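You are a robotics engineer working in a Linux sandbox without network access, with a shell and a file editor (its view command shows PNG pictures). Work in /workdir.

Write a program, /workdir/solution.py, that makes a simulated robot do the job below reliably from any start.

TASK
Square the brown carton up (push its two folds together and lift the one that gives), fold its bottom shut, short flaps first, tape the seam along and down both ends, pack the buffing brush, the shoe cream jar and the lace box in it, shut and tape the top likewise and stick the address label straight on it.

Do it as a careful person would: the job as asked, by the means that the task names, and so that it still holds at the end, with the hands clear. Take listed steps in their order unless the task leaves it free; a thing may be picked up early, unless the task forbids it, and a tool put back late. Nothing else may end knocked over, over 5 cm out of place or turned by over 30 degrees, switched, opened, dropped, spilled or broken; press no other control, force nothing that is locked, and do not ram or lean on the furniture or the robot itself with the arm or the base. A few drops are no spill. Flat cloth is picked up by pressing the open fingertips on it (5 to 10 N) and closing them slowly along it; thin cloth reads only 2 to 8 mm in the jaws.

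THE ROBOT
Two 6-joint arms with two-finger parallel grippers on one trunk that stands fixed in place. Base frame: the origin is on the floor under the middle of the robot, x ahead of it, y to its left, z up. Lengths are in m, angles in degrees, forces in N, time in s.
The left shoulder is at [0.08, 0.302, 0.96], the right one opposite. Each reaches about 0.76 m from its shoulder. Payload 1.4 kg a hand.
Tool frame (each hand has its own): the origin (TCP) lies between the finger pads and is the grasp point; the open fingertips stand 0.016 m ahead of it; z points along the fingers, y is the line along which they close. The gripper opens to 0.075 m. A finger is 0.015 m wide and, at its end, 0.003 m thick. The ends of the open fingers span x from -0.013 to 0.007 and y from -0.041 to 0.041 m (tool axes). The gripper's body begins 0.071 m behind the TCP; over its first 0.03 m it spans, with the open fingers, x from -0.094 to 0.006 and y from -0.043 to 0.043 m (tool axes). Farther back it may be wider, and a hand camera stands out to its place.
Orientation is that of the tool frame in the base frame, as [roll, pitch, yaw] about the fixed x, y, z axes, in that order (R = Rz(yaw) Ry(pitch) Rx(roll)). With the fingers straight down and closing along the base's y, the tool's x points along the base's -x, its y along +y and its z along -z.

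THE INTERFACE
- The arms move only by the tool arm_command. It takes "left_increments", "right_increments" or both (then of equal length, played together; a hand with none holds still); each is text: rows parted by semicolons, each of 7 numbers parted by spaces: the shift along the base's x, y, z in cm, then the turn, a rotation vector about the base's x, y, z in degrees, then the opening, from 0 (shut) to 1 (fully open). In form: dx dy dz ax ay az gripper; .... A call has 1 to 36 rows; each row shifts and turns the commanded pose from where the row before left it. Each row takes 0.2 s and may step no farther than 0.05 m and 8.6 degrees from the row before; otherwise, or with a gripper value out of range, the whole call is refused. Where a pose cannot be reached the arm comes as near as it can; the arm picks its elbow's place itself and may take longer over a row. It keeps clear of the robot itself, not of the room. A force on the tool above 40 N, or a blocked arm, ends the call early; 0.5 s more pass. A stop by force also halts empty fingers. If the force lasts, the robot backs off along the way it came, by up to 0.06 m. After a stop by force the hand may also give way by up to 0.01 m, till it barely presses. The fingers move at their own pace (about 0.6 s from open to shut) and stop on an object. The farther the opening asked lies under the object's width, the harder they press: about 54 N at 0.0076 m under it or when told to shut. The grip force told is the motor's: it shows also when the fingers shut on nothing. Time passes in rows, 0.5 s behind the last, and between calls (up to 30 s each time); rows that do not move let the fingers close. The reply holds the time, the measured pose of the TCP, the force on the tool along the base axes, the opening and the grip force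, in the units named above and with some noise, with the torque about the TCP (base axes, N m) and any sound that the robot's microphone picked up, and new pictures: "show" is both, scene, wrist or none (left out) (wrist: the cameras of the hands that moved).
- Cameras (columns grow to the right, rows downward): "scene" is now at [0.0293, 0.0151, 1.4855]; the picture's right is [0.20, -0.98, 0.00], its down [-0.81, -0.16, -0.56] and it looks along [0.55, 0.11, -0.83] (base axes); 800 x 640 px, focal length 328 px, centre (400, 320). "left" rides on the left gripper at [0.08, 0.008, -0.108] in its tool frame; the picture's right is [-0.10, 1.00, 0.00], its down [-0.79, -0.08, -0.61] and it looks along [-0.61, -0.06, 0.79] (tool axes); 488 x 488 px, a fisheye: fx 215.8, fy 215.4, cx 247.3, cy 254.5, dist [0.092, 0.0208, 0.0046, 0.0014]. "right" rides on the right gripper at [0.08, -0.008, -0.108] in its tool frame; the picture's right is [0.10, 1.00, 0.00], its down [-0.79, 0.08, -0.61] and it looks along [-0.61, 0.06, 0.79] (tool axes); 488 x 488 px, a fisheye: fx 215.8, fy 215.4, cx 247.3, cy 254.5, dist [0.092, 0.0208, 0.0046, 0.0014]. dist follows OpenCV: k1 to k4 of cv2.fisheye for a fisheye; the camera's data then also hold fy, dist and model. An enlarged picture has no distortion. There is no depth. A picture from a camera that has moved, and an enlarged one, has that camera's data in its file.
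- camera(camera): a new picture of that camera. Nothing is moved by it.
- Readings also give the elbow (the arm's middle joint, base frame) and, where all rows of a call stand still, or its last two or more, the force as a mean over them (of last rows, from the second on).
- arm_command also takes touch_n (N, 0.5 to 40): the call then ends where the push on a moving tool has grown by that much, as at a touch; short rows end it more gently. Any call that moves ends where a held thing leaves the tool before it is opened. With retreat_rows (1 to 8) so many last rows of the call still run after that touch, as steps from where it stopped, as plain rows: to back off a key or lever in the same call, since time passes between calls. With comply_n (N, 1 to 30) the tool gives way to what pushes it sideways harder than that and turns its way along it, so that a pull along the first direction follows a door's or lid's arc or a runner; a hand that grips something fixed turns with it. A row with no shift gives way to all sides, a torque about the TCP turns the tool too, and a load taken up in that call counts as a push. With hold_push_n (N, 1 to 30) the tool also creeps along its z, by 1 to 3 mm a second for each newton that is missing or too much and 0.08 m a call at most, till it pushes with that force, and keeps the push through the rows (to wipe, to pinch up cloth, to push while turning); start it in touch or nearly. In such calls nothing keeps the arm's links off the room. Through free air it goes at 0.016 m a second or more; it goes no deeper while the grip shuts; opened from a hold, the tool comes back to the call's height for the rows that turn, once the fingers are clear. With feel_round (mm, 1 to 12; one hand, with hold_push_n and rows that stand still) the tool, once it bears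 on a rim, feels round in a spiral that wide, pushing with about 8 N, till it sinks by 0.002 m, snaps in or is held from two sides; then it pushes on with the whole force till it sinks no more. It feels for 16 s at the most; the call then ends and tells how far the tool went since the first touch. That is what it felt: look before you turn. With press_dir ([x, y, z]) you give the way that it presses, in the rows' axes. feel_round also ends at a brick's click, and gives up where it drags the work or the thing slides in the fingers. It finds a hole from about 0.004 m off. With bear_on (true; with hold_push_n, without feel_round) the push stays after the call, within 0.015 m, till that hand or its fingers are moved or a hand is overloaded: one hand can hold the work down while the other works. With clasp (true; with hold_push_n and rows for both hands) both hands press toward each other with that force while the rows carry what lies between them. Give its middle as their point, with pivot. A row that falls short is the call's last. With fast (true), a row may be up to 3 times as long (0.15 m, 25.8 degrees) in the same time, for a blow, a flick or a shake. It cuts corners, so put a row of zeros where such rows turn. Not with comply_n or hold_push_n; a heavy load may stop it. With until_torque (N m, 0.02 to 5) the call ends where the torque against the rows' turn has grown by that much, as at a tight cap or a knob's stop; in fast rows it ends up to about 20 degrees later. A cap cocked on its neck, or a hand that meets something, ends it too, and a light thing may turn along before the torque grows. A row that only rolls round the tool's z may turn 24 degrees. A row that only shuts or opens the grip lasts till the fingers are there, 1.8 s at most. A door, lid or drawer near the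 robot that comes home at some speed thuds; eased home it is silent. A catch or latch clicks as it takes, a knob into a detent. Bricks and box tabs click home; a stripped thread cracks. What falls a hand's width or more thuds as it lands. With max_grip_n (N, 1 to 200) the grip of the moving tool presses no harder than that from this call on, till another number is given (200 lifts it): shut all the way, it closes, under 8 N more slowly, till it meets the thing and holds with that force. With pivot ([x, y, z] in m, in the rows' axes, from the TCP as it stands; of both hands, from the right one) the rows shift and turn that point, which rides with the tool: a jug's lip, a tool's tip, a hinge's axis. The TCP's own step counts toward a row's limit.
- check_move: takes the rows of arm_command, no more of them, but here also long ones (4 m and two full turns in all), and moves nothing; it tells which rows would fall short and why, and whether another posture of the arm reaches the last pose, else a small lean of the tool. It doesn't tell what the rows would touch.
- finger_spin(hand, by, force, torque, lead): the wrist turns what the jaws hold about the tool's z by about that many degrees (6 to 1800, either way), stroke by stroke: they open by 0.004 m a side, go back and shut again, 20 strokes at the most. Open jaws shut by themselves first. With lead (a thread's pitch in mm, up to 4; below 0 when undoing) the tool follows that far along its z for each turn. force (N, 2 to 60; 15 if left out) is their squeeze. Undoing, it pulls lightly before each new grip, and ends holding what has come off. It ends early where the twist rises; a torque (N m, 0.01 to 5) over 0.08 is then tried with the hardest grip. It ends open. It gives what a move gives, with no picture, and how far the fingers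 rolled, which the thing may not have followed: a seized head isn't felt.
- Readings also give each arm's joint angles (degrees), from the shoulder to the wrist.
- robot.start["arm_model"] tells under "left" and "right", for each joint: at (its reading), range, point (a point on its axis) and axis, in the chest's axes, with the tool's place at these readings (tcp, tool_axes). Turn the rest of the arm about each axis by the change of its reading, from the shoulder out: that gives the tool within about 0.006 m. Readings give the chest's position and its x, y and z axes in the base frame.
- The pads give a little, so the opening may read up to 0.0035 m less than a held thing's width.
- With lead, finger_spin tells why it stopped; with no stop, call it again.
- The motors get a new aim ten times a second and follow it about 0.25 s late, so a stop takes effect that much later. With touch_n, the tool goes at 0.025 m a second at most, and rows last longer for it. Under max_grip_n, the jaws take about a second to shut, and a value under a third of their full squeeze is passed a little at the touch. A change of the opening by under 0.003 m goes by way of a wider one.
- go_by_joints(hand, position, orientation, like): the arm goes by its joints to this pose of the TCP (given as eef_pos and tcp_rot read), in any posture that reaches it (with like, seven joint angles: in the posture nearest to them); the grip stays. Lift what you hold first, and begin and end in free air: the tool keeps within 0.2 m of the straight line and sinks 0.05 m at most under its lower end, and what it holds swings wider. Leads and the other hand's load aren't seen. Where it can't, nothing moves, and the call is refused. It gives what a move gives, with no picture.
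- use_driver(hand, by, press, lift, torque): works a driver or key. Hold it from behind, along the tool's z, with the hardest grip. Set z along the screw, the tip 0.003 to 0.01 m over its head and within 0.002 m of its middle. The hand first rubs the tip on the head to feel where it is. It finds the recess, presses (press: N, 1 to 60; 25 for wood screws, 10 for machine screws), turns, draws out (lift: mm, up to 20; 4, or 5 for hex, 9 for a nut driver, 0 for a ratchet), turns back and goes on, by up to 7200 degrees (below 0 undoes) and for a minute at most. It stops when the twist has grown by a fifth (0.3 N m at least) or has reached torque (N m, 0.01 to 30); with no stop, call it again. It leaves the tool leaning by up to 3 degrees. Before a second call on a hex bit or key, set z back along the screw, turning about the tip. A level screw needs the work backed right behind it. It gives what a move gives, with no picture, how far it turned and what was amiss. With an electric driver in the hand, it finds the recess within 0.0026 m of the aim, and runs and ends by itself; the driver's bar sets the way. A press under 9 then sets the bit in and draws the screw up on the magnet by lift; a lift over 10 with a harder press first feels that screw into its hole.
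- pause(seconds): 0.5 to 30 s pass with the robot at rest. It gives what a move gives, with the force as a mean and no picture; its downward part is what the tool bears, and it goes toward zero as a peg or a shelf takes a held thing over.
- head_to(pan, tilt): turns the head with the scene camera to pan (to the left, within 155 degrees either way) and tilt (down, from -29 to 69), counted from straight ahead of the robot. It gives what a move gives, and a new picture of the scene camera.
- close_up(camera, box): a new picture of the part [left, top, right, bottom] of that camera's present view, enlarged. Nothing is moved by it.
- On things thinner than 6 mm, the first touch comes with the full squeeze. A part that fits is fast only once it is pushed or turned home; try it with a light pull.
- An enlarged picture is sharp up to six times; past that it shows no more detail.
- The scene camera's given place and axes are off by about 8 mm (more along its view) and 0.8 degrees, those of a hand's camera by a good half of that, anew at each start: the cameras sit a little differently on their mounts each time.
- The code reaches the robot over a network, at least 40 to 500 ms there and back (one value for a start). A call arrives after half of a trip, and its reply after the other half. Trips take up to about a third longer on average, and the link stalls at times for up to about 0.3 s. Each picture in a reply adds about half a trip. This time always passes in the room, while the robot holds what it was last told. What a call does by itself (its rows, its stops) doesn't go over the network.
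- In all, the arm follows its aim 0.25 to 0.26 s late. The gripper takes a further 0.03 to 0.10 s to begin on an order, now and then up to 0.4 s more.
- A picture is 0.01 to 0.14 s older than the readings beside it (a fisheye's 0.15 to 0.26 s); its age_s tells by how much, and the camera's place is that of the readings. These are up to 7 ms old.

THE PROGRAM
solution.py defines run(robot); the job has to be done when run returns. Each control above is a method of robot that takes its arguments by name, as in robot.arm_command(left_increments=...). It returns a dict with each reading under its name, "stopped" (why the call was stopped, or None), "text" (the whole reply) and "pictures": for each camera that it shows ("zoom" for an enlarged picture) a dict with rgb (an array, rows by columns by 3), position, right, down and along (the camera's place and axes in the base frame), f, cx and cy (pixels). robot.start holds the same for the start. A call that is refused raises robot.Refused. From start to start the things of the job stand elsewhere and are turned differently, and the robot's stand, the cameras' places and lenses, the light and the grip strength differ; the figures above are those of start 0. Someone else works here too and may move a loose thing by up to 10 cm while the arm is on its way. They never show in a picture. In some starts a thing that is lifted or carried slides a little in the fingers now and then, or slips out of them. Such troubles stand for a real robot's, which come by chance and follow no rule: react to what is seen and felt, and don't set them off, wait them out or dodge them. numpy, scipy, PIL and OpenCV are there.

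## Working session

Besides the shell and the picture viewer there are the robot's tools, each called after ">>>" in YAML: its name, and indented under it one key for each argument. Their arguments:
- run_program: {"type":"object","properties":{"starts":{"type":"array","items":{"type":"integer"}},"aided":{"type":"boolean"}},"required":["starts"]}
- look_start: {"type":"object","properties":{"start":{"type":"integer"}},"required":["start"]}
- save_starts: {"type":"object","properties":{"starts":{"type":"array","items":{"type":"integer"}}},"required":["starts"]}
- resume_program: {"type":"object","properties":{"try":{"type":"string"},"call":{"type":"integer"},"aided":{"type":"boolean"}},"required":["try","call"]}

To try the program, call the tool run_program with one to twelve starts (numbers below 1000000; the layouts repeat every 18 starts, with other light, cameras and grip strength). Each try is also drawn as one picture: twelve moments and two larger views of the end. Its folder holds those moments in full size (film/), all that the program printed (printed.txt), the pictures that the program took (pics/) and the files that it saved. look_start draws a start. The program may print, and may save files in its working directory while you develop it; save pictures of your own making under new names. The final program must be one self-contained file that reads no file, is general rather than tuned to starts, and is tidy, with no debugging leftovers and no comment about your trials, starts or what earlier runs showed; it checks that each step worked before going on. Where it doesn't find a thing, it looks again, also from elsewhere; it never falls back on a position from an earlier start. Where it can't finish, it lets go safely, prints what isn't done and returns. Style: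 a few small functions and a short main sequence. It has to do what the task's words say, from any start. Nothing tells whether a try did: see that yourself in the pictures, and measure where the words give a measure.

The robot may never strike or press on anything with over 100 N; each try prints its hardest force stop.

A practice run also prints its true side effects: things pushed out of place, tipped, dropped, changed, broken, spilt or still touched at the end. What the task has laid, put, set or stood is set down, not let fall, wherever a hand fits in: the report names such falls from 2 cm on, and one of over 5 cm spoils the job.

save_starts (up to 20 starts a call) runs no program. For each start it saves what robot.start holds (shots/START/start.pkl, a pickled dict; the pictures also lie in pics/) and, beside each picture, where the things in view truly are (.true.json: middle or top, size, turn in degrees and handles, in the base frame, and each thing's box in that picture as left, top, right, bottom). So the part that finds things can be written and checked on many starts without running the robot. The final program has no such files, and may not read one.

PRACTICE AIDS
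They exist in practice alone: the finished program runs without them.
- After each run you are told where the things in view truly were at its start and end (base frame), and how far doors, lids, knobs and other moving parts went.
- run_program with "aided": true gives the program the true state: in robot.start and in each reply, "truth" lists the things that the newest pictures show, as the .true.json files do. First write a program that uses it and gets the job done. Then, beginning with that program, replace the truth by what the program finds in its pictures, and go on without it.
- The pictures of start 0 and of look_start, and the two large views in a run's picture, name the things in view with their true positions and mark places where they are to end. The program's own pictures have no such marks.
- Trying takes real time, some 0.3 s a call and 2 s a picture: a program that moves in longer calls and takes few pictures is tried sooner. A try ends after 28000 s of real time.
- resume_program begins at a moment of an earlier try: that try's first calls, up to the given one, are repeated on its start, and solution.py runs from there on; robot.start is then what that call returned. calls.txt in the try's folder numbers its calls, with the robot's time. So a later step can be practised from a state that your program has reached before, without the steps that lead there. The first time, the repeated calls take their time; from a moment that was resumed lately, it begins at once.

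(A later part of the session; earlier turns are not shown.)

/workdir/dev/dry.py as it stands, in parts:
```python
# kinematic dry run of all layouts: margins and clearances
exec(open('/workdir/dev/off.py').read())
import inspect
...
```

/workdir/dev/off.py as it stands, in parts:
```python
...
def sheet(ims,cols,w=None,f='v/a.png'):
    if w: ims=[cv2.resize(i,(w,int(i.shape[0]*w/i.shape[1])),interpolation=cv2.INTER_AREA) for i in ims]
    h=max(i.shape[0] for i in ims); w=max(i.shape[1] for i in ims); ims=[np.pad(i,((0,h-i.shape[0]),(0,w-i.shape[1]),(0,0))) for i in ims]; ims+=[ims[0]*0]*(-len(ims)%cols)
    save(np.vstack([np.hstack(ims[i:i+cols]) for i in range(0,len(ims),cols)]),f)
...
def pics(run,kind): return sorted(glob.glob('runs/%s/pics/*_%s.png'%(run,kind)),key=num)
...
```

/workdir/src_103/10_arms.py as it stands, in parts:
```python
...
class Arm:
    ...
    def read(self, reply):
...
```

View /workdir/runs/103_start175/film.png

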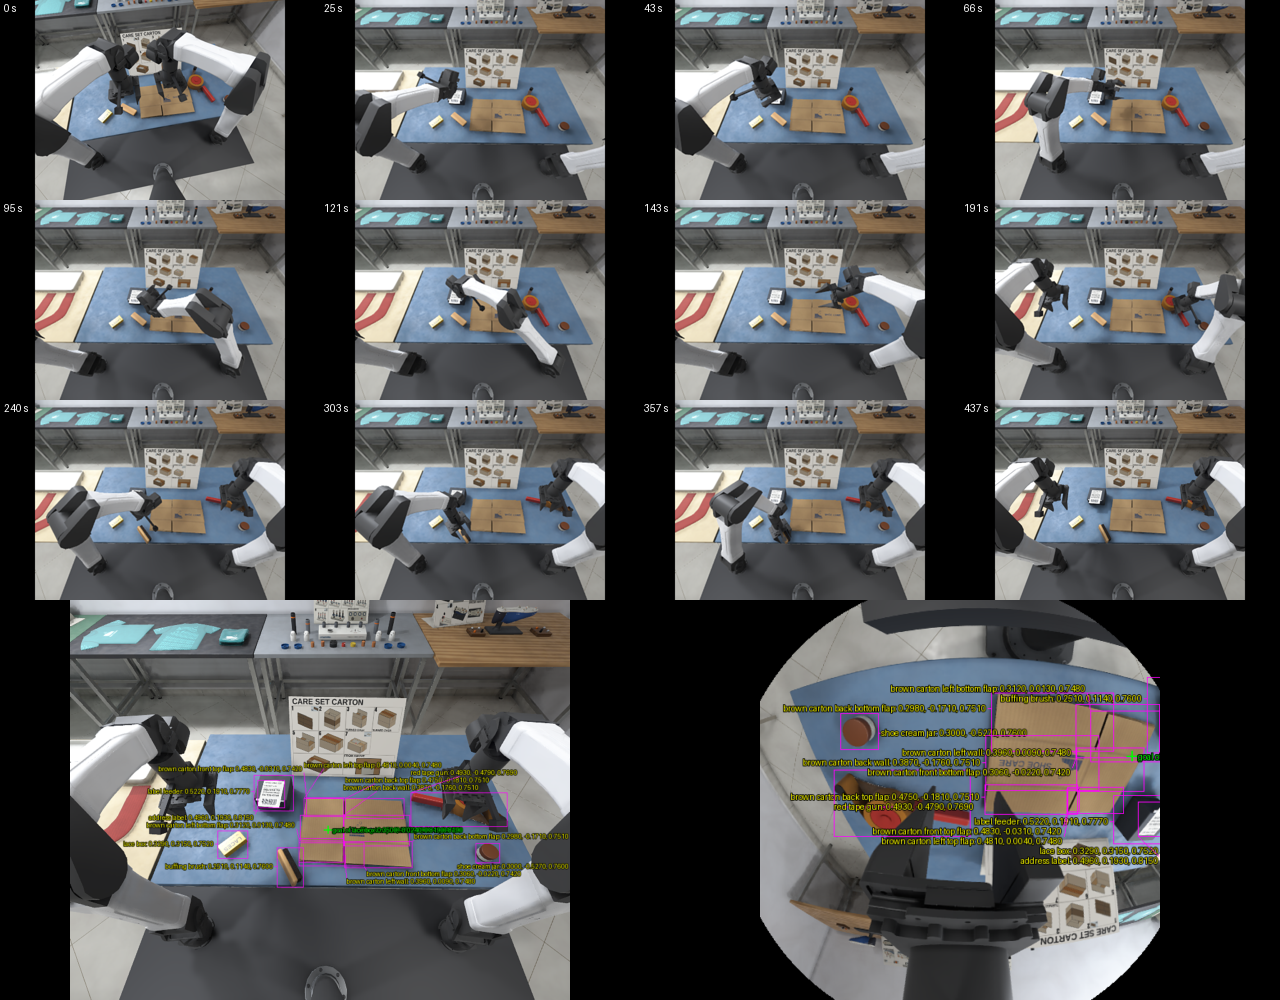

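```bash
cd /workdir; cat src/40_job.py
```

```text
# ---------------------------------------------------------------- the state of the job

HOLDING_FOLD = rot(X, -28) @ DOWN       # the left tool's axes in the flat carton's


class Job:
    """The robot, and what it knows of the table and the things on it."""

    def __init__(self, robot):
        self.places, self.homes, self.held = {}, {}, {}
        self.bot = Bot(robot, self.places)
        self.blue = None
        self.front = self.right_edge = self.left_edge = None
        self.gun_stand = self.flat_spot = self.turning_spot = self.packing_spot = None
        self.carton = None          # at the height of its upper hinges, if it stands
        self.turns = 0              # how many quarter turns it has been tipped
        self.folds = [0, 0, 0, 0]
        self.fold_height = 0.0105   # where to push against the flat carton

    def sight(self, point, radius):
        return Sight(self.bot.look(point, radius), self.blue)

    def free_hands(self):
        return [hand for hand, arm in self.bot.arms.items()
                if hand not in self.held and not arm.push.any()]

    def whole_table(self):
        """A sight of all the table, with the free hands out of the way."""
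        free = self.free_hands()
        for posture in (READY, ASIDE):
            self.bot.travel(**{hand: posture for hand in free})
        sight = self.sight(vec(0.45, 0, TABLE), 0.62)
        self.bot.travel(**{hand: READY for hand in free})
        return sight

    def seen_from(self, hand, thing, around=None):
        with suppress(Failed):
            return Sight(self.bot.look_from(hand)).locate(thing, around)
        return None

    def find(self, thing, last=None):
        """Looks for a thing where it last was, then all over the table, and then from the hands."""
        place = last and self.sight(last.at(), 0.25).locate(thing, last)
        place = place or self.whole_table().locate(thing)
        for hand in self.free_hands():
            place = place or self.seen_from(hand, thing)
        require(place, f'the {thing.name} is not to be found')
        self.places[thing] = place
        return place

    def carton_parts(self, x):
        if self.turns % 2:
            parts = standing(self.carton.z, *x[3:])
        else:
            parts = lying(SHUT_END if self.turns else OPEN_END, x[3])
        return [Place(*x[:3]).placed(part) for part in parts]

    def see_carton(self):
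        """Finds the carton anew. Gives the sight, and how far it leans or its flaps are folded."""
        sprung = [[*np.minimum(self.folds[:2], SPRUNG), *self.folds[2:]]] * (max(self.folds) == 90)
        guesses = {0: ([0], [-45], [-80]), 2: ([0],)}.get(self.turns, [*sprung, self.folds])
        starts = [(*self.carton[:2], self.carton.yaw + turn, *angles)
                  for angles in guesses for turn in (0, -25, 25)]
        steps = (0.012, 0.012, 4, *(4 * (vec(*guesses[0]) < 60)))
        spread = (0.1, 0.1, 30, *((6,) * 4 if self.turns % 2 else (40,)))
        for radius in (0.2, 0.32):
            sight = self.sight(self.carton._replace(z=0.09).at(), radius)
            x = sight.fit('carton', self.carton_parts, starts, steps, spread)
            parts = self.carton_parts(x)
            if (sight.share('carton', parts) > 0.35 and sight.share('table', parts) < 0.05
                    and sight.spill('carton', parts) < 0.25
                    and self.carton.near(Place(*x[:3]), 0.15, 60)):
                self.carton = Place(*x[:3], self.carton.z)
                return sight, x[3:]
        raise Failed('the carton does not look as it should')

    def ease(self, hand, waypoints, but=None):
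        """The least room at the waypoints: for the joints in degrees, for the hand in 2 mm."""
        least, others = 30, {thing: at for thing, at in self.places.items() if thing is not but}
        for w in waypoints:
            p = w['p'] - w['R'] @ w.get('at', TCP)
            least = min(least, margin(hand, p, w['R'], self.bot.arms[hand].error[:6]))
            if least > 0:
                balls = hand_balls(hand, p, w['R'], w.get('grip', 1))
                gap = min(clearance(balls, others), *(balls[:, 2] - balls[:, 3] - TABLE + 0.015))
                least = min(least, np.logaddexp(0, 500 * gap))
        return least


def survey(job):
    """Calibrates the robot and finds all things."""
    job.places.clear()
    bot = job.bot = Bot(job.bot.robot, job.places)
    points = calibrate(bot)
    job.blue = table_blue(bot.overview)
    flat = job.sight(vec(0.45, 0, TABLE), 0.45).locate(FLAT)
    require(flat, 'the flat carton is not to be found')
    own = flat.own(points) - Z * FLAT.bulk[0][:, 2].max()
    on_flat = (abs(own) < (0.12, 0.18, 0.025)).all(1)
    if on_flat.sum() > 10:
        rise = -np.median(own[on_flat, 2])
        correct(bot, dict(scene=np.r_[bot.overview.axes[2] * rise, 0, 0, 0],
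                          **{hand: np.r_[np.zeros(14), rise] for hand in SIDE}))
    sight = job.sight(vec(0.45, 0, TABLE), 0.62)
    job.front, job.right_edge, job.left_edge = sight.table_edges()
    for thing in (FLAT, GUN, JAR, BRUSH, LACES, LABEL):
        job.find(thing, sight.locate(thing))
    plan(job)
    bot.travel(READY, READY)


def plan(job):
    """Picks the spots where the gun waits, the carton is squared up and it is turned over."""
    x = max(0.36, job.front + 0.10)
    job.gun_stand = Place(0.495, max(job.right_edge + 0.075, -0.48), -105)
    job.turning_spot = Place(x, -0.045, -3)
    job.packing_spot = job.turning_spot._replace(x=np.clip(0.39, job.front + 0.065, x))

    def gap(flat):
        p = flat.at(-0.01, 0.21, 0.002) - flat.axes @ HOLDING_FOLD @ TIP
        edge = [(*flat.at(along, 0.185), 0) for along in np.linspace(-0.127, 0.127, 9)]
        balls = np.vstack([hand_balls('left', p, flat.axes @ HOLDING_FOLD, 0), edge])
        return min(clearance(balls, {LABEL: job.places[LABEL]}), 0.012)

    spots = product((0, 4, 8, 12), (-0.05, -0.065, -0.08, -0.095), (0.375, 0.36))
    job.flat_spot = max((Place(max(x, ahead), max(y, job.gun_stand.y + 0.385), yaw)
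                         for yaw, y, ahead in spots), key=gap)


# ---------------------------------------------------------------- picking and placing

# The tool's place and axes in the thing's axes, its width there, its weight and the squeeze.
Grasp = namedtuple('Grasp', 'hand p R width weight squeeze')
HOVER = 0.095


def holding(grasp, place, up=0, grip=None):
    return to(place.placed(grasp.p) + Z * up, place.axes @ grasp.R, grip, at=TCP)


def opened(grasp, room=0.026):
    return min((grasp.width + room) / OPENING, 1)


def easiest(job, thing, grasps, *places):
    """The grasp that leaves most room at these places, and how much."""
    rated = [(job.ease(g.hand, [holding(g, place, up, opened(g)) for place in places
                                for up in (0, HOVER)], but=thing), g) for g in grasps]
    return max(rated, key=lambda pair: min(pair[0], 12))[::-1]


def look_down(job, hand, thing):
    """Where the camera of a hovering hand sees a thing, if that is still under it."""
    job.bot.settle(hand)
    job.bot.pause(0.5)
    place = job.seen_from(hand, thing, job.places[thing])
    return place if place and norm(place.at() - job.places[thing].at()) < 0.035 else None


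def hover(job, thing, grasps, goals):
    """Brings an open hand over a thing that may be moved meanwhile. Gives grasp and place."""
    bot, confirmed = job.bot, False
    for _ in range(5):
        grasp, ease = easiest(job, thing, grasps, job.places[thing], *goals)
        if ease <= 0.1:
            grasp, ease = easiest(job, thing, grasps, job.find(thing), *goals)
        require(ease > 0.1, f'the {thing.name} is out of reach')
        expected = job.places[thing]
        bot.travel(**{grasp.hand: holding(grasp, expected, HOVER, opened(grasp))})
        bot.move(grasp.hand, holding(grasp, expected, 0.06))
        place = look_down(job, grasp.hand, thing) or (confirmed and expected)
        if place:
            place = place._replace(yaw=expected.yaw + wrap(place.yaw - expected.yaw, thing.period))
            job.places[thing] = place
            if place.near(expected, 0.015, 10):
                return grasp, place
        bot.move(grasp.hand, holding(grasp, expected, HOVER))
        confirmed = not place and norm(job.find(thing).at() - expected.at()) < 0.015
    raise Failed(f'the {thing.name} does not stay where it is')


def take(job, thing, grasp, place):
    """Closes the hovering hand on a thing and lifts it."""
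    bot, hand, arm = job.bot, grasp.hand, job.bot.arms[grasp.hand]
    bot.move(hand, holding(grasp, place, 0.045), holding(grasp, place), speed=0.08)
    bot.settle(hand)
    require(norm(arm.lag()) < 0.012, f'the hand cannot reach down to the {thing.name}')
    bot.move(hand, to(grip=0), max_grip_n=grasp.squeeze)
    bot.pause(0.6)
    require(abs(arm.gap - grasp.width) < 0.006, f'the {thing.name} is not between the fingers')
    job.homes.setdefault(thing, place)
    job.held[hand] = thing, grasp
    arm.load = grasp.weight, grasp.R.T @ (vec(0.02 * (thing is GUN), 0, 0.025) - grasp.p)
    bot.move(hand, holding(grasp, place, HOVER), speed=0.1)
    check_hold(job, hand)


def pick(job, thing, grasps, *goals):
    """Takes a thing up from the table, by a grasp that also suits the places where it is to go."""
    for _ in range(4):
        grasp, place = hover(job, thing, grasps, goals)
        try:
            take(job, thing, grasp, place)
            return grasp
        except Failed as failure:
            print(f'Trouble: {failure}.')
            job.held.pop(grasp.hand, None)
            job.bot.arms[grasp.hand].load = None
            job.bot.arms[grasp.hand].rest()
            job.bot.move(grasp.hand, to(grip=opened(grasp)), max_grip_n=200)
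            job.bot.move(grasp.hand, holding(grasp, place, HOVER))
            if 'reach' in str(failure):
                grasps = [other for other in grasps if other is not grasp] or grasps
    raise Failed(f'the {thing.name} cannot be picked up')


def check_hold(job, hand):
    thing, grasp = job.held[hand]
    require(job.bot.arms[hand].gap > grasp.width / 2, f'the {thing.name} has slipped out')


def lost(job, hand):
    """The thing that has slipped out of the hand, if one has. It is taken to lie under the hand."""
    arm = job.bot.arms[hand]
    if hand in job.held:
        job.bot.pause(1)
        if arm.gap < job.held[hand][1].width / 2:
            thing, arm.load = job.held.pop(hand)[0], None
            job.places[thing] = Place(*arm.true_p[:2], job.places[thing].yaw)
            return thing
    return None


def release(job, hand, room):
    grasp = job.held.pop(hand)[1]
    job.bot.arms[hand].load = None
    job.bot.move(hand, to(grip=opened(grasp, room), push=FREE))
    job.bot.move(hand, to(), max_grip_n=200)


def put(job, hand, place):
    """Sets the held thing down on the table."""
    bot, (thing, grasp) = job.bot, job.held[hand]
    bot.move(hand, holding(grasp, place, HOVER), holding(grasp, place, 0.02))
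    bot.settle(hand)
    check_hold(job, hand)
    bot.arms[hand].load = None
    bot.move(hand, holding(grasp, place, -0.002), speed=0.04, max_grip_n=20)
    job.places[thing] = place
    release(job, hand, 0.026)
    bot.move(hand, holding(grasp, place, HOVER), speed=0.12)


def shift(job, thing, grasps, goal):
    put(job, pick(job, thing, grasps, goal).hand, goal)


def gun_grasp(way, tilt):
    """On the gun's handle, with the hand's camera towards the roll (1) or away from it (-1)."""
    return Grasp('right', vec(-0.047, -0.018, 0.027), frame(vec(sin(tilt), 0, -cos(tilt)), X * way),
                 0.022, 3.5, 200)


CARRYING, TAPING = [gun_grasp(-1, tilt) for tilt in (15, 30, 40)], gun_grasp(1, 10)


def slanted(hand, pitch, roll=0):
    """Tool axes that point down and close across the carton, leaning away from its walls."""
    return rot(Y, -roll) @ rot(X, -SIDE[hand] * pitch) @ frame(-Z, Y * SIDE[hand])


# Where the hand lets go in the carton, how it leans, and where and how wide it holds the thing.
Berth = namedtuple('Berth', 'hand x y pitch roll along height width')
BERTHS = {BRUSH: Berth('left', 0.043, 0, 0, 22, 0, 0.021, 0.042),
          JAR: Berth('right', -0.012, 0.022, 12, 0, 0, 0.024, 0.05),
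          LACES: Berth('left', -0.012, -0.035, 20, 0, 0.023, 0.021, 0.045)}


def grasps_of(thing, any_way=False):
    """The grasps that suit packing a thing, or all that will do for moving it."""
    b = BERTHS[thing]
    turns, alongs = (range(0, 360, 20), [0]) if thing is JAR else ((90, 270), (0, 0.03, -0.03))
    styles = product((0, 20, -20, 40, -40), alongs) if any_way else [(b.pitch, b.along)]
    return [Grasp(b.hand, rot(Z, turn) @ vec(0, along, b.height + 0.004 * (abs(pitch) > 30)),
                  rot(Z, turn) @ slanted(b.hand, pitch), b.width, 0.7, 20)
            for pitch, along in styles for turn in turns]


def room_for(job, thing, spots):
    """How far a thing at each spot is from the work, the table's edges and the other things."""
    gun, stand = job.places[GUN], job.gun_stand
    holds = (CARRYING[0], stand), (TAPING, stand), (easiest(job, GUN, CARRYING, gun)[0], gun)
    poses = [('right', at.placed(grasp.p), at.axes @ grasp.R) for grasp, at in holds]
    balls = np.vstack([hand_balls(*pose, opened(TAPING)) for pose in poses if margin(*pose) > 0])

    def room(spot):
        outline = spot.placed(thing.bulk[0])
        x, y = outline[:, :2].T
        gaps = [abs(y) - 0.29, distance(outline, stand, GUN.bulk), clearance(balls, {thing: spot})]
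        if spot != job.places[thing]:
            gaps += [x - job.front, y - job.right_edge, job.left_edge - y]
            gaps += [distance(outline, at, other.bulk) for other, at in job.places.items()
                     if other is not thing]
        return min(map(np.min, gaps)) - 0.01

    return [room(spot) for spot in spots]


def handy(job, thing):
    return easiest(job, thing, grasps_of(thing), job.places[thing])[1] > 2


def set_aside(job, thing):
    """Moves a thing to the nearest spot that is out of the way and suits packing it."""
    here, grasps = job.places[thing], grasps_of(thing, any_way=True)
    eases = [easiest(job, thing, [grasp], here)[1] for grasp in grasps]
    best = [grasp for grasp, ease in zip(grasps, eases) if ease >= min(max(eases), 6)]
    turns = (0,) if thing is JAR else (-60, -30, 0, 30, 60, 90)
    spots = [Place(x, y * SIDE[BERTHS[thing].hand], here.yaw + turn) for x, y, turn in product(
        np.arange(0.25, 0.6, 0.015), np.arange(0.33, 0.64, 0.015), turns)]
    rooms = room_for(job, thing, spots)
    order = np.minimum(rooms, 0.025) - [0.05 * norm(spot.at() - here.at()) for spot in spots]
    for i in np.argsort(-order):
        if rooms[i] > -0.008 and all(easiest(job, thing, some, spots[i])[1] > 6
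                                     for some in (grasps_of(thing), best)):
            return shift(job, thing, grasps, spots[i])
    raise Failed(f'there is no free spot for the {thing.name}')


def make_room(job, thing):
    if room_for(job, thing, [job.places[thing]])[0] < 0 or not handy(job, thing):
        set_aside(job, thing)


def move_gun(job, goal):
    shift(job, GUN, CARRYING, goal)
    job.bot.travel(right=READY)
    require(job.find(GUN, goal).near(goal, 0.025, 12), 'the tape gun is not where it was put')


def in_carton(job, hand, x, y, z, pitch, roll, grip=None, at=TCP):
    carton = job.carton._replace(z=z)
    return to(carton.at(x, y), carton.axes @ slanted(hand, pitch, roll), grip, at=at)


def lower(job, thing):
    """Brings the held thing down to its berth, or to beside it if something is in the way."""
    bot, b = job.bot, BERTHS[thing]
    floor = 0.0077 + b.height + 0.004 * (b.roll > 0)
    for x in b.x - vec(0, 0.008, 0.016):
        bot.move(b.hand, in_carton(job, b.hand, x, b.y, floor + 0.04, b.pitch, b.roll), speed=0.08)
        bot.settle(b.hand)
        bot.move(b.hand, in_carton(job, b.hand, x, b.y, floor - 0.003, b.pitch, b.roll), speed=0.04)
        short = -bot.arms[b.hand].lag()[2]
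        if short < 0.015:
            break
    require(short < 0.035, f'the {thing.name} does not get down to the floor')


def push_brush_back(job):
    """Makes room for the other things by pushing the brush against the far wall."""
    way = (0.01, 0.07), (0, 0.055), (0, 0.026), (0.033, 0.026), (0.02, 0.03), (0.02, 0.07)
    job.bot.go(to(job.bot.left.p + Z * 0.04), speed=0.1)
    job.bot.go([in_carton(job, 'left', x, -0.015, z, 9, 10, 0, TIP) for x, z in way], speed=0.06)


def pack(job, thing):
    """Lays a thing on the floor of the upright carton."""
    bot, b = job.bot, BERTHS[thing]
    hand, arm = b.hand, bot.arms[b.hand]
    if thing not in job.places:
        return
    if not handy(job, thing):
        set_aside(job, thing)
    pick(job, thing, grasps_of(thing))
    job.see_carton()
    way = [in_carton(job, hand, -0.01, 0, 0.225, b.pitch + 18, 22),
           in_carton(job, hand, 0.4 * b.x, 0.5 * b.y, 0.16, b.pitch + 6, 10 + 0.3 * b.roll),
           in_carton(job, hand, 0.8 * b.x, b.y, 0.11, b.pitch, 0.7 * b.roll)]
    beside = to(vec(0.36, 0.24 * SIDE[hand], 0.97), way[0]['R'])
    bot.travel(**{hand: beside})
    bot.move(hand, way[0])
    try:
        bot.settle(hand)
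        check_hold(job, hand)
        bot.move(hand, *way[1:], speed=0.08)
        lower(job, thing)
        del job.places[thing]
        release(job, hand, 0.008)
        if thing is BRUSH:
            push_brush_back(job)
    finally:
        if lost(job, hand):
            del job.places[thing]
        above = [waypoint for waypoint in way if waypoint['p'][2] > arm.true_p[2]]
        for waypoint in (to(arm.p + Z * 0.02), *above[::-1], beside):
            with suppress(Failed):
                bot.move(hand, waypoint, speed=0.1)
    bot.travel(**{hand: READY})
```

```bash
cd /workdir; cat dev/mont.py; sed -n 1,80p dev/off.py; ls runs/103_start169/pics | tail -60 | tr '\n' ' '; ls runs/103_start169/film
```

```text
import sys,glob,re
from PIL import Image,ImageDraw
# mont.py RUN pattern cols width [from] [to]; scene pictures are cropped to the work area
run=sorted(glob.glob('/workdir/runs/%s*'%sys.argv[1]))[-1] if sys.argv[1]!='-' else sorted(glob.glob('/workdir/runs/*'),key=lambda s:int(s.split('/')[-1].split('_')[0]))[-1]
fs=sorted((f for f in glob.glob(run+'/pics/*.png') if re.search(sys.argv[2],f.split('/')[-1])),key=lambda f:int(f.split('/')[-1].split('_')[0]))
cols=int(sys.argv[3]);w=int(sys.argv[4])
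a=int(sys.argv[5]) if len(sys.argv)>5 else 0; b=int(sys.argv[6]) if len(sys.argv)>6 else None
fs=fs[a:b]
ims=[Image.open(f).convert('RGB') for f in fs]; ims=[i.crop((200,130,600,450)) if 'scene' in f else i for i,f in zip(ims,fs)]
ims=[i.resize((w,i.height*w//i.width),Image.LANCZOS) for i in ims]
h=max(i.height for i in ims)
M=Image.new('RGB',(cols*w,h*((len(ims)+cols-1)//cols)))
for i,(im,f) in enumerate(zip(ims,fs)):
    ImageDraw.Draw(im).text((3,3),f.split('/')[-1][:-4],fill=(255,255,0)); M.paste(im,((i%cols)*w,(i//cols)*h))
M.save('/workdir/v/m.png'); print(run,len(fs),M.size)
import os,glob,pickle,json,sys,time; os.chdir('/workdir')
for f in sorted(glob.glob('src/*.py')): exec(compile(open(f).read(),f,'exec'))
np.set_printoptions(precision=4,suppress=True,linewidth=200)
def save(im,f='v/a.png'): cv2.imwrite(f,np.ascontiguousarray(im[...,::-1]))
def sheet(ims,cols,w=None,f='v/a.png'):
    if w: ims=[cv2.resize(i,(w,int(i.shape[0]*w/i.shape[1])),interpolation=cv2.INTER_AREA) for i in ims]
    h=max(i.shape[0] for i in ims); w=max(i.shape[1] for i in ims); ims=[np.pad(i,((0,h-i.shape[0]),(0,w-i.shape[1]),(0,0))) for i in ims]; ims+=[ims[0]*0]*(-len(ims)%cols)
    save(np.vstack([np.hstack(ims[i:i+cols]) for i in range(0,len(ims),cols)]),f)
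def survey_of(d):
    S=pickle.load(open(d+'/survey.pkl','rb')); return [View(*v) for v in S['views']],S['truth']
def true_flat(T):
    w=T['back wall']; a=-vec(*w['axis'][:2],0); l=np.cross(Z,a); return vec(*w['pivot'][:2],TABLE)+l*0.185,bearing(a)
RUNS=sorted(glob.glob('runs/070_*'),key=lambda s:int(s.split('start')[1]))
LAY=pickle.load(open('dev/layouts.pkl','rb'))
def layout(d): return LAY[int(d.split('start')[1])%18]
def start_truth(d):
    T=dict(survey_of(d)[1]); T.update({k:t for k,t in layout(d).items() if isinstance(t,dict)})
    n=int(d.split('start')[1])%18
    T.setdefault('red tape gun',dict(centre=[0.548,-0.384,0.769],yaw=12) if n==6 else dict(centre=[0.439,-0.327,0.769],yaw=10)); return T
def pic(f):
    j=json.load(open(f[:-4]+'.json')); j=j.get('camera',j) if isinstance(j.get('camera'),dict) else j
    j['rgb']=cv2.imread(f)[...,::-1].copy(); return j
def fake_job(n):
    L=LAY[n]; job=Job.__new__(Job); job.held={}; job.homes={}; job.carton=None; job.turns=0; job.fold_height=0.01; job.folds=[0]*4
    def P(k,turn=0,period=180):
        t=L[k]; return Place(*t['centre'][:2],wrap(t['yaw']+turn,period))
    job.places={JAR:P('shoe cream jar',0,10),BRUSH:P('buffing brush'),LACES:P('lace box'),FLAT:Place(*L['flat'][0],L['flat'][1])}
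    job.places[GUN]=P('red tape gun',0,360) if 'red tape gun' in L else Place(0.548,-0.384,12)
    if 'label feeder' in L: f=P('label feeder',90); job.places[LABEL]=Place(*f.at(-0.026)[:2],f.yaw)
    else:
        d=[d for d in RUNS if int(d.split('start')[1])==n]; t=d and survey_of(d[0])[1].get('address label'); job.places[LABEL]=Place(*t['centre'][:2],wrap(t['yaw']+90,180)) if t else Place(0.63,0.27,0)
    job.front,_,job.right_edge,job.left_edge=L['table']
    if n==12: job.front,job.right_edge,job.left_edge=0.19,-0.6,0.6
    if job.left_edge<0.5: job.left_edge=0.55
    plan(job); return job
def num(f): return int(f.split('/')[-1].split('_')[0])
def pics(run,kind): return sorted(glob.glob('runs/%s/pics/*_%s.png'%(run,kind)),key=num)
def state(run): return pickle.load(open(sorted(glob.glob('runs/%s/state*.pkl'%run))[-1],'rb'))
def scene_sight(run,f):
    st=state(run); return Sight(View(pic(f)).mounted(st['mounts']['scene']),st['job']['blue'])
def draw(S,parts,col=(0,255,0),im=None):
    im=S.view.rgb.copy() if im is None else im
    for p in parts: cv2.polylines(im,[cv2.convexHull(np.int32(S.view.project(p)))],True,col,1)
    return im
def job_at(run,i):
    def rich(x): return Place(*x[1:]) if isinstance(x,tuple) and len(x)==5 and isinstance(x[0],str) else {k:rich(v) for k,v in x.items()} if isinstance(x,dict) else x
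    st=rich(pickle.load(open('runs/%s/state%02d.pkl'%(run,i),'rb'))); job=Job.__new__(Job); vars(job).update(st['job']); job.held={}
    job.places={t:st['places'][t.name] for t in(FLAT,GUN,JAR,BRUSH,LACES,LABEL) if t.name in st['places']}; job.homes={}; job.st=st; return job
Thing.__repr__=lambda t:t.name
from types import SimpleNamespace as NS
def _with_bot(f):
    def g(*a):
        job=f(*a); job.bot=NS(arms={h:NS(error=job.st['arms'][h]['error'] if hasattr(job,'st') else np.zeros(9)) for h in SIDE}); return job
    return g
job_at=_with_bot(job_at); _fake=fake_job; fake_job=_with_bot(fake_job)
import re
def calls_of(run): return open('runs/%s/calls.txt'%run).read().split('\n')
def zoom_at(run,call): return pics(run,'zoom')[sum(1 for c in calls_of(run)[:call] if 'close_up' in c)-1]
def wrist_sight(run,call):
    C=calls_of(run); st=state(run); L=open('runs/%s/log.txt'%run).read()
    fs=[f for f in sorted(glob.glob('runs/%s/pics/*.png'%run),key=num)[3:] if 'zoom' not in f]
    f=fs[sum(1 for c in C[:call] if c.endswith(('camera','head_to')))-1]; hand=f[:-4].split('_')[-1]; s=SIDE[hand]
    v=View(pic(f)); e=st['arms'][hand]['error']
    Rm=np.column_stack([unit(vec(-0.10*s,1,0)),unit(vec(-0.79,-0.08*s,-0.61)),unit(vec(-0.61,-0.06*s,0.79))]); R=v.axes@np.linalg.inv(Rm); R=frame(R[:,2],R[:,0]); p=v.position-R@vec(0.08,0.008*s,-0.108)
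    q=joints_for(hand,p,R); p2,R2=tool_pose(hand,q+e[:6]); return Sight(v.carried((p,R),(p2+e[6:],R2)).mounted(st['mounts'][hand]))
THINGS={t.name:t for t in (FLAT,GUN,JAR,BRUSH,LACES,LABEL)}
451_zoom.json 451_zoom.png 452_zoom.json 452_zoom.png 462_zoom.json 462_zoom.png 463_zoom.json 463_zoom.png 468_left.json 468_left.png 474_zoom.json 474_zoom.png 496_right.json 496_right.png 503_zoom.json 503_zoom.png 523_left.json 523_left.png 530_zoom.json 530_zoom.png 546_zoom.json 546_zoom.png 552_zoom.json 552_zoom.png 557_zoom.json 557_zoom.png 567_zoom.json 567_zoom.png 576_zoom.json 576_zoom.png 588_zoom.json 588_zoom.png 589_zoom.json 589_zoom.png 600_zoom.json 600_zoom.png 606_zoom.json 606_zoom.png 611_right.json 611_right.png 621_zoom.json 621_zoom.png 624_zoom.json 624_zoom.png 710_zoom.json 710_zoom.png 711_zoom.json 711_zoom.png 712_zoom.json 712_zoom.png 739_zoom.json 739_zoom.png 740_zoom.json 740_zoom.png 747_zoom.json 747_zoom.png 752_right.json 752_right.png 765_zoom.json 765_zoom.png 00_0s.png
01_47s.png
02_84s.png
03_139s.png
04_197s.png
05_309s.png
06_434s.png
07_664s.png
08_777s.png
09_958s.png
10_1122s.png
11_1373s.png
```

```bash
cd /workdir; cat src/70_main.py src/60_tape.py
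```

```text
# ---------------------------------------------------------------- the whole job

def park_gun(job):
    move_gun(job, job.gun_stand)


def straighten(job, least_y=-1):
    """Slides the taped carton back before the robot, in two goes if it has been pushed far off."""
    job.see_carton()
    if job.carton.x > TAPING_SPOT.x + 0.025:
        slide(job, TAPING_SPOT)
    slide(job, job.turning_spot._replace(y=max(job.turning_spot.y, least_y)))


def put_gun_back(job):
    straighten(job, job.homes[GUN].y + 0.24)
    move_gun(job, job.homes[GUN])


def shutting(end):
    """The steps that fold and tape one end of the carton."""
    return [*((f'fold the {hand} short flap of the {end}', step, hand)
              for step in (crease_short_flap, set_short_flap) for hand in SIDE),
            (f'fold the long flaps of the {end}', bring_to_taping),
            (f'tape the {end}', seal)]


STEPS = [('look over the table', survey),
         ('make room on the right', make_room, JAR),
         ('lay the tape gun ready', park_gun),
         *(('make room on the left', make_room, thing) for thing in (BRUSH, LACES)),
         ('square the carton up', square_up),
         ('stand it bottom up', tip_over, 1),
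         ('true it up for folding', true_up),
         *shutting('bottom'),
         ('turn it straight', straighten),
         ('lay it on its side', tip_over, 2),
         ('stand it upright', tip_over, 3),
         ('true it up for packing', true_up),
         *((f'pack the {thing.name}', pack, thing) for thing in (BRUSH, JAR, LACES)),
         *shutting('top'),
         ('stick the label on', label),
         ('put the tape gun back', put_gun_back)]


def back_off(job, hand):
    """Takes the push off a hand, frees it of what it pinches or has lost, and draws it back."""
    bot, arm = job.bot, job.bot.arms[hand]
    arm.use(TCP)
    arm.rest()
    lost(job, hand)
    if hand not in job.held:
        bot.move(hand, to(grip=max(arm.grip, 0.4)), max_grip_n=200)
    bot.move(hand, to(np.minimum(arm.p - arm.R[:, 2] * 0.04 + Z * 0.02, 1)), speed=0.08)
    if hand not in job.held:
        arm.reset()


def set_back(job, hand):
    if hand in job.held:
        thing, grasp = job.held[hand]
        job.bot.travel(**{hand: holding(grasp, job.places[thing], HOVER)})
        put(job, hand, job.places[thing])


def retire(job, hand):
    job.bot.travel(**{hand: READY})
    job.bot.arms[hand].reset()


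def let_go(job):
    """Brings the hands clear and empty from wherever a step has broken off."""
    for move, hand in product((back_off, set_back, retire), ('right', 'left')):
        with suppress(Failed, job.bot.robot.Refused):
            move(job, hand)


@contextmanager
def tolerance(job):
    """Ends what is being done at a failure, with the hands let go."""
    try:
        yield
    except (Failed, job.bot.robot.Refused) as failure:
        print(f'Trouble: {failure}.')
        let_go(job)


def carry_out(job, step, *details):
    """Tries a step a few times. Tells whether it worked."""
    for _ in range(4):
        with tolerance(job):
            step(job, *details)
            return True
    return False


def run(robot):
    job = Job(robot)
    for number, (_, *step) in enumerate(STEPS):
        if not carry_out(job, *step):
            print('Not done:', '; '.join(dict.fromkeys(name for name, *_ in STEPS[number:])))
            return
    print('The carton is packed, taped and labelled.')


# ---------------------------------------------------------------- taping

ROLLER, ROLLER_RADIUS = vec(0.1415, -0.0505, 0.032), 0.012
WALL, TOP = HALF_LENGTH + ROLLER_RADIUS, 0.004 + ROLLER_RADIUS      # where the roller's axis runs
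ROLL = disc(0.054, 0.008, 0.056, 0.037, 0.0095)
ROLL_FACE = ROLL[1::2]
TAPE_ON_GUN = [ROLL[ROLL[:, 0] > 0.02], ROLL_FACE, disc(0.0125, 0.008, 0.056, *ROLLER[:2]),
               np.array([(x, y, z) for x, y in ((0.072, 0.0495), (0.1335, -0.0595), ROLLER[:2])
                         for z in (0.008, 0.056)])]
GUN_LIFTED = to(vec(0.42, -0.4, 0.91), rot(Z, -140) @ TAPING.R, at=TCP)


class Taper:
    """Steers the roller of the held gun along the seam, from the carton's right end to its left.

    The roller's place is told by how far along the seam and how far up it is, and the gun's slope.
    """

    def __init__(self, job):
        self.job, self.bot, self.arm = job, job.bot, job.bot.right
        self.hold = TAPING.R            # the tool's axes in the gun's
        self.steer, self.ray, self.place, self.rips = FREE, None, (-0.2, 0.03, 88), 0

    def pose(self, along, up, slope, push=FREE):
        lid, nose = self.job.carton, -vec(0, cos(slope), sin(slope))
        return to(lid.at(0, along, up), lid.axes @ frame(-X, nose) @ self.hold, push=push)

    def fly(self, *way, speed=0.04):
        """Takes the roller through the air."""
        self.steer, self.place = FREE, way[-1]
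        self.bot.go(right=[self.pose(*place) for place in way], speed=speed)
        self.bot.settle('right')

    def correct(self, shift):
        """Takes the roller to be so far from where it was thought to be."""
        self.arm.use(self.arm.at + self.arm.true_R.T @ shift)

    def see_gun(self):
        """Corrects the roller's place by a picture. Tells whether the gun lies fit for use."""
        roller, axes = self.arm.now(), self.arm.true_R @ self.hold.T
        sight = self.job.sight(roller - 0.06 * axes[:, 0], 0.13)
        self.ray = unit(roller - sight.view.position)
        across = frame(self.ray, Z)[:, :2]
        orange = (sight.masks['tape'] + sight.masks['carton']) / 2 - 0.45
        evidence = orange - 0.5 * sight.masks['table']

        def placed(parts, x):
            return [self.arm.true_p + across @ x[:2] + (part - TAPING.p) @ (axes @ rot(Y, x[2])).T
                    for part in parts]

        def score(x):
            return (sight.covered(evidence, placed(TAPE_ON_GUN, x))[0]
                    - 2 * sight.covered(orange, placed([ROLL_FACE], x))[0]
                    - np.sum((x / (0.0007, 0.0007, 0.7)) ** 2))

        x = max((climb(score, (0, 0, tilt), (0.005, 0.005, 2)) for tilt in range(-8, 33, 8)),
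                key=score)
        if (abs(x) > (0.02, 0.02, 8)).any() or sight.share('carton', placed(TAPE_ON_GUN, x)) < 0.5:
            print('Trouble: the tape gun does not lie right in the fingers.')
            return False
        self.correct(placed([ROLLER], x)[0] - roller)
        self.hold = rot(Y, -x[2]) @ self.hold
        return True

    def roll(self, place, normal, press=0, tries=1):
        """Goes to a place on the seam and presses against the face with that outward normal.

        Tells whether the carton slides away from that.
        """
        axes, self.place = self.job.carton.axes, place
        outwards, sideways, onwards = axes @ normal, axes[:, 0], axes @ np.cross(normal, X)
        for _ in range(tries):
            self.bot.go(right=self.pose(*place, self.steer - outwards * press), speed=0.04)
            self.rips += self.bot.heard('rip')
            lag = self.arm.lag() - outwards * (outwards @ self.arm.lag())
            if normal is Y:     # here a push along the face would ease the roller off it
                self.arm.correct(joints=3)
            else:
                wanted = self.steer + 0.5 * self.arm.stiffness() @ lag
                self.steer = (onwards * np.clip(wanted @ onwards, -0.5, 1.5)
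                              + sideways * np.clip(wanted @ sideways, -1.5, 1.5))
            if norm(lag) < 0.005:
                break
        check_hold(self.job, 'right')
        require(norm(self.arm.lag()) < 0.03, 'the roller has left its way')
        slides = normal is not Z and press > 3 and outwards @ self.arm.lag() > 0.004
        if slides:
            self.correct(self.arm.lag() * (1, 1, 0))
        return slides

    def touch(self, place, normal, way=None):
        """Sets the roller lightly on a face, and corrects its place, along the way, by that."""
        outwards = self.job.carton.axes @ normal
        way = outwards if way is None else way / (way @ outwards)
        self.roll(place, normal)
        self.roll(place, normal, 1.8)
        self.correct(way * np.clip(outwards @ self.arm.lag(), -0.01, 0.01))
        self.roll(place, normal, 1.8)
        self.roll(place, normal, 3.2, tries=2)

    def run(self, end, normal, press):
        """Rolls on to a place in short steps."""
        start, end = vec(*self.place), vec(*end)
        for t in np.linspace(0, 1, int(norm((end - start)[:2]) / 0.011) + 2):
            if self.roll(mix(start, end, t), normal, press, tries=2) and press > 5:
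                press -= 0.4

    def stick(self, end, normal, press):
        """Rolls over a stretch, harder each time, till tape is heard to come. Gives that press."""
        start, rips = self.place, self.rips
        for press in press + np.arange(4) * 0.8:
            self.run(end, normal, press)
            if self.rips > rips:
                return press
            self.roll(start, normal, 1)
        raise Failed('the tape does not stick')


def lay_tape(job, taper):
    """Rolls the tape up the right end, along the seam and down the left end."""
    bot, lid = job.bot, job.carton
    holding_R, spot = lid.axes @ aim(-133, 26), lid.at(0.055, 0.02, 0.012)
    taper.fly((-0.145, -0.058, 88))
    taper.touch((-WALL, -0.058, 88), -Y, taper.ray)
    taper.run((-WALL, -0.009, 88), -Y, taper.stick((-WALL, -0.029, 88), -Y, 5))
    taper.fly((-WALL - 0.002, 0.004, 88), (-0.122, 0.022, 88), (-0.099, 0.023, 88))
    taper.touch((-0.099, TOP, 88), Z)
    taper.run((-0.04, TOP, 88), Z, 6)
    bot.go(to(push=FREE), speed=0.05)
    bot.go([to(bot.left.p + lid.axes @ vec(0, 0.03, 0.02)),
            to(spot + Z * 0.02 - holding_R[:, 2] * 0.06, holding_R, 0, at=TIP)], spin=60)
    taper.run((-0.01, TOP, 82), Z, 6)
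    taper.run((0.075, TOP, 40), Z, 6)
    bot.go([to(spot + Z * 0.012), to(spot), to(push=-Z * 10)], speed=0.06)
    taper.touch((0.075, TOP, 36), Z)
    taper.run((0.102, TOP, 36), Z, 5.5)
    taper.fly((0.106, TOP, 36), (0.12, 0.02, 36), (0.133, 0.004, 36), (0.132, -0.008, 36))
    bot.go(to(push=lid.axes[:, 1] * 2 - Z * 10))
    taper.touch((WALL, -0.008, 36), Y)
    taper.stick((WALL, -0.06, 36), Y, taper.stick((WALL, -0.035, 36), Y, 4.2))
    taper.fly((WALL, -0.055, 36))


def cut_tape(job, taper):
    """Takes the left hand away and draws the gun off the carton, which cuts the tape."""
    bot, left = job.bot, job.bot.left
    along, up, slope = taper.place
    taper.fly(taper.place)
    bot.go([to(push=FREE, at=TIP), to(left.now() + Z * 0.03 - left.R[:, 2] * 0.08),
            to(vec(0.42, 0.25, 0.97), aim(-40, 60))], spin=60)
    if along > 0.11:
        taper.fly((WALL + 0.002, up, 60), (0.14, -0.04, 60), (0.16, -0.02, 60), (0.17, 0, 60),
                  (0.17, 0.06, 62))
    else:
        taper.fly((along - 0.005, 0.08, max(slope, 60)))
    bot.go(right=taper.pose(min(along, 0), 0.08, 80))


@contextmanager
def gun_in_hand(job):
    """Holds the gun's roller before the carton's right end, and lays the gun down afterwards."""
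    bot, taper = job.bot, Taper(job)
    pick(job, GUN, [TAPING])
    bot.right.load = 4, bot.right.load[1]
    upright = to(job.carton.at(-0.05, -0.23, 0.19), taper.pose(*taper.place)['R'])
    bot.go(right=[GUN_LIFTED, upright], spin=40)
    bot.right.use(TAPING.R.T @ (ROLLER - TAPING.p))
    try:
        taper.fly(taper.place, speed=0.2)
        job.see_carton()
        taper.fly((-0.175, -0.03, 88), speed=0.1)
        yield taper
    finally:
        bot.go(right=taper.pose(-0.2, 0.08, 88))
        bot.travel(right=GUN_LIFTED)
        put(job, 'right', job.gun_stand)


def tape(job):
    """Tapes the seam that the left hand holds shut, and down both ends."""
    bot = job.bot
    job.see_carton()
    for _ in range(3):
        with gun_in_hand(job) as taper:
            if taper.see_gun():
                try:
                    lay_tape(job, taper)
                finally:
                    cut_tape(job, taper)
                break
    require(taper.rips, 'the tape gun does not stay put in the fingers')
    bot.travel(READY, READY)
    sight = job.see_carton()[0]
    seam = [job.carton.placed(block(0.02, 0.05, 0.004, 0.004, 0, y)) for y in (-0.08, 0, 0.08)]
    require(all(sight.share('tape', [part]) > 0.4 for part in seam), 'the seam is not taped')


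def seal(job):
    if not job.places[GUN].near(job.gun_stand, 0.04, 15):
        park_gun(job)
    shut_long_flaps(job)
    tape(job)


# ---------------------------------------------------------------- the label

LABEL_ASIDE = -0.033        # of the seam


def take_label(job):
    """Pinches the end of the label that stands out of the feeder, and peels it off."""
    bot, label = job.bot, job.find(LABEL, job.places[LABEL])

    def way(slant):
        R = label.axes @ aim(*slant, -90)
        return [to(label.at(x, 0, 0.075 + z), R, grip, at=TIP) for x, z, grip in (
            (-0.094, 0.05, 0.4), (-0.074, 0, 0.4), (-0.044, 0, 0.4), (-0.042, 0.012, 0),
            (-0.029, 0.06, 0), (-0.014, 0.1, 0), (-0.084, 0.13, 0))]

    slant = max(product((0, -10, 10, -20), (38, 42, 46, 50)),
                key=lambda slant: min(job.ease('left', way(slant), but=LABEL), 6))
    over, before, at_end, shut, *off = way(slant)
    bot.travel(over)
    bot.go(before)
    bot.settle('left', tries=2)
    bot.go(at_end, speed=0.05)
    bot.settle('left')
    bot.go(shut, speed=0.02)
    bot.pause(0.6)
    bot.go(off, speed=0.05)
    return slant


def over_label(job, along, up, press=0):
    return to(job.carton.at(LABEL_ASIDE, along, 0.004 + up), job.carton.axes @ aim(35, 50), 0,
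              -Z * press, at=TIP)


def press_label(job, along, stay=False):
    way = [over_label(job, along, 0.025), over_label(job, along, 0)]
    job.bot.go(right=[*way, over_label(job, along, 0, 6)], speed=0.06)
    if not stay:
        job.bot.go(right=way[::-1], speed=0.06)


def lay_label(job):
    """Lays the label lengthwise on the near half of the top and tacks it there."""
    bot, lid = job.bot, job.carton
    turn, dip = take_label(job)

    def laying(along, up, grip=0):
        return to(lid.at(LABEL_ASIDE, along, up), lid.axes @ aim(turn - 90, dip, -90), grip, at=TIP)

    bot.go([to(vec(0.4, 0.12, 0.98), laying(0, 0)['R']), laying(0.044, 0.12)],
           over_label(job, -0.12, 0.08))
    bot.settle(tries=2)
    bot.go(laying(0.044, 0.016), speed=0.05)
    bot.settle('left')
    press_label(job, -0.04)
    press_label(job, -0.012, stay=True)
    bot.go([laying(0.044, 0.016, 0.15), laying(0.074, 0.017, 0.15), laying(0.094, 0.08, 0.15)],
           speed=0.04)
    bot.go(to(vec(0.4, 0.2, 0.98)), [over_label(job, -0.012, 0), over_label(job, -0.012, 0.025)])


def label_turn(job):
    """By how much the label on the carton is turned against it, or None if there is none."""
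    sight = job.see_carton()[0]

    def shape(x):
        return [job.carton.placed(block(0.076, 0.114, 0.004, 0.004) @ rot(Z, x[2]).T + (*x[:2], 0))]

    if sight.share('white', [job.carton.placed(block(0.14, 0.2, 0.004, 0.004))]) < 0.1:
        return None
    return sight.fit('white', shape, [(LABEL_ASIDE, 0, 0)], (0.006, 0.006, 4))[2]


def label(job):
    """Sticks the label on the carton and presses it down all along."""
    if label_turn(job) is None:
        lay_label(job)
    else:
        job.bot.go(right=over_label(job, -0.12, 0.08))
        press_label(job, -0.04)
    for along in (0.01, 0.04):
        press_label(job, along)
    job.bot.go(right=over_label(job, -0.12, 0.08))
    job.bot.travel(READY, READY)
    turn = label_turn(job)
    require(turn is not None, 'the label is not on the carton')
    require(abs(turn) < 10, 'the label is not straight')
```

```bash
cd /workdir; cat > /tmp/chk.py <<'E'
exec(open('/workdir/dev/off.py').read())
ims=[]
for n in (168,169,170,171,172,173,174,176,177,178,179):
    f=pics('103_start%d'%n,'zoom')[-1]
    fs=pics('103_start%d'%n,'zoom')
    # last carton zoom is the one before the gun is put back
    im=cv2.imread(fs[-3])[...,::-1].copy(); cv2.putText(im,'%d %s'%(n,fs[-3].split('/')[-1][:3]),(5,30),0,1,(255,255,0),2); ims.append(im)
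sheet(ims,4,450,'v/a.png')
r='103_start169'
ims=[]
for f in pics(r,'zoom'):
    im=cv2.imread(f)[...,::-1].copy(); cv2.putText(im,f.split('/')[-1][:3],(5,60),0,2,(255,255,0),4); ims.append(cv2.resize(im,(170,170)))
sheet(ims,11,None,'v/b.png')
E
python3 /tmp/chk.py
```

```text
(no output)
```

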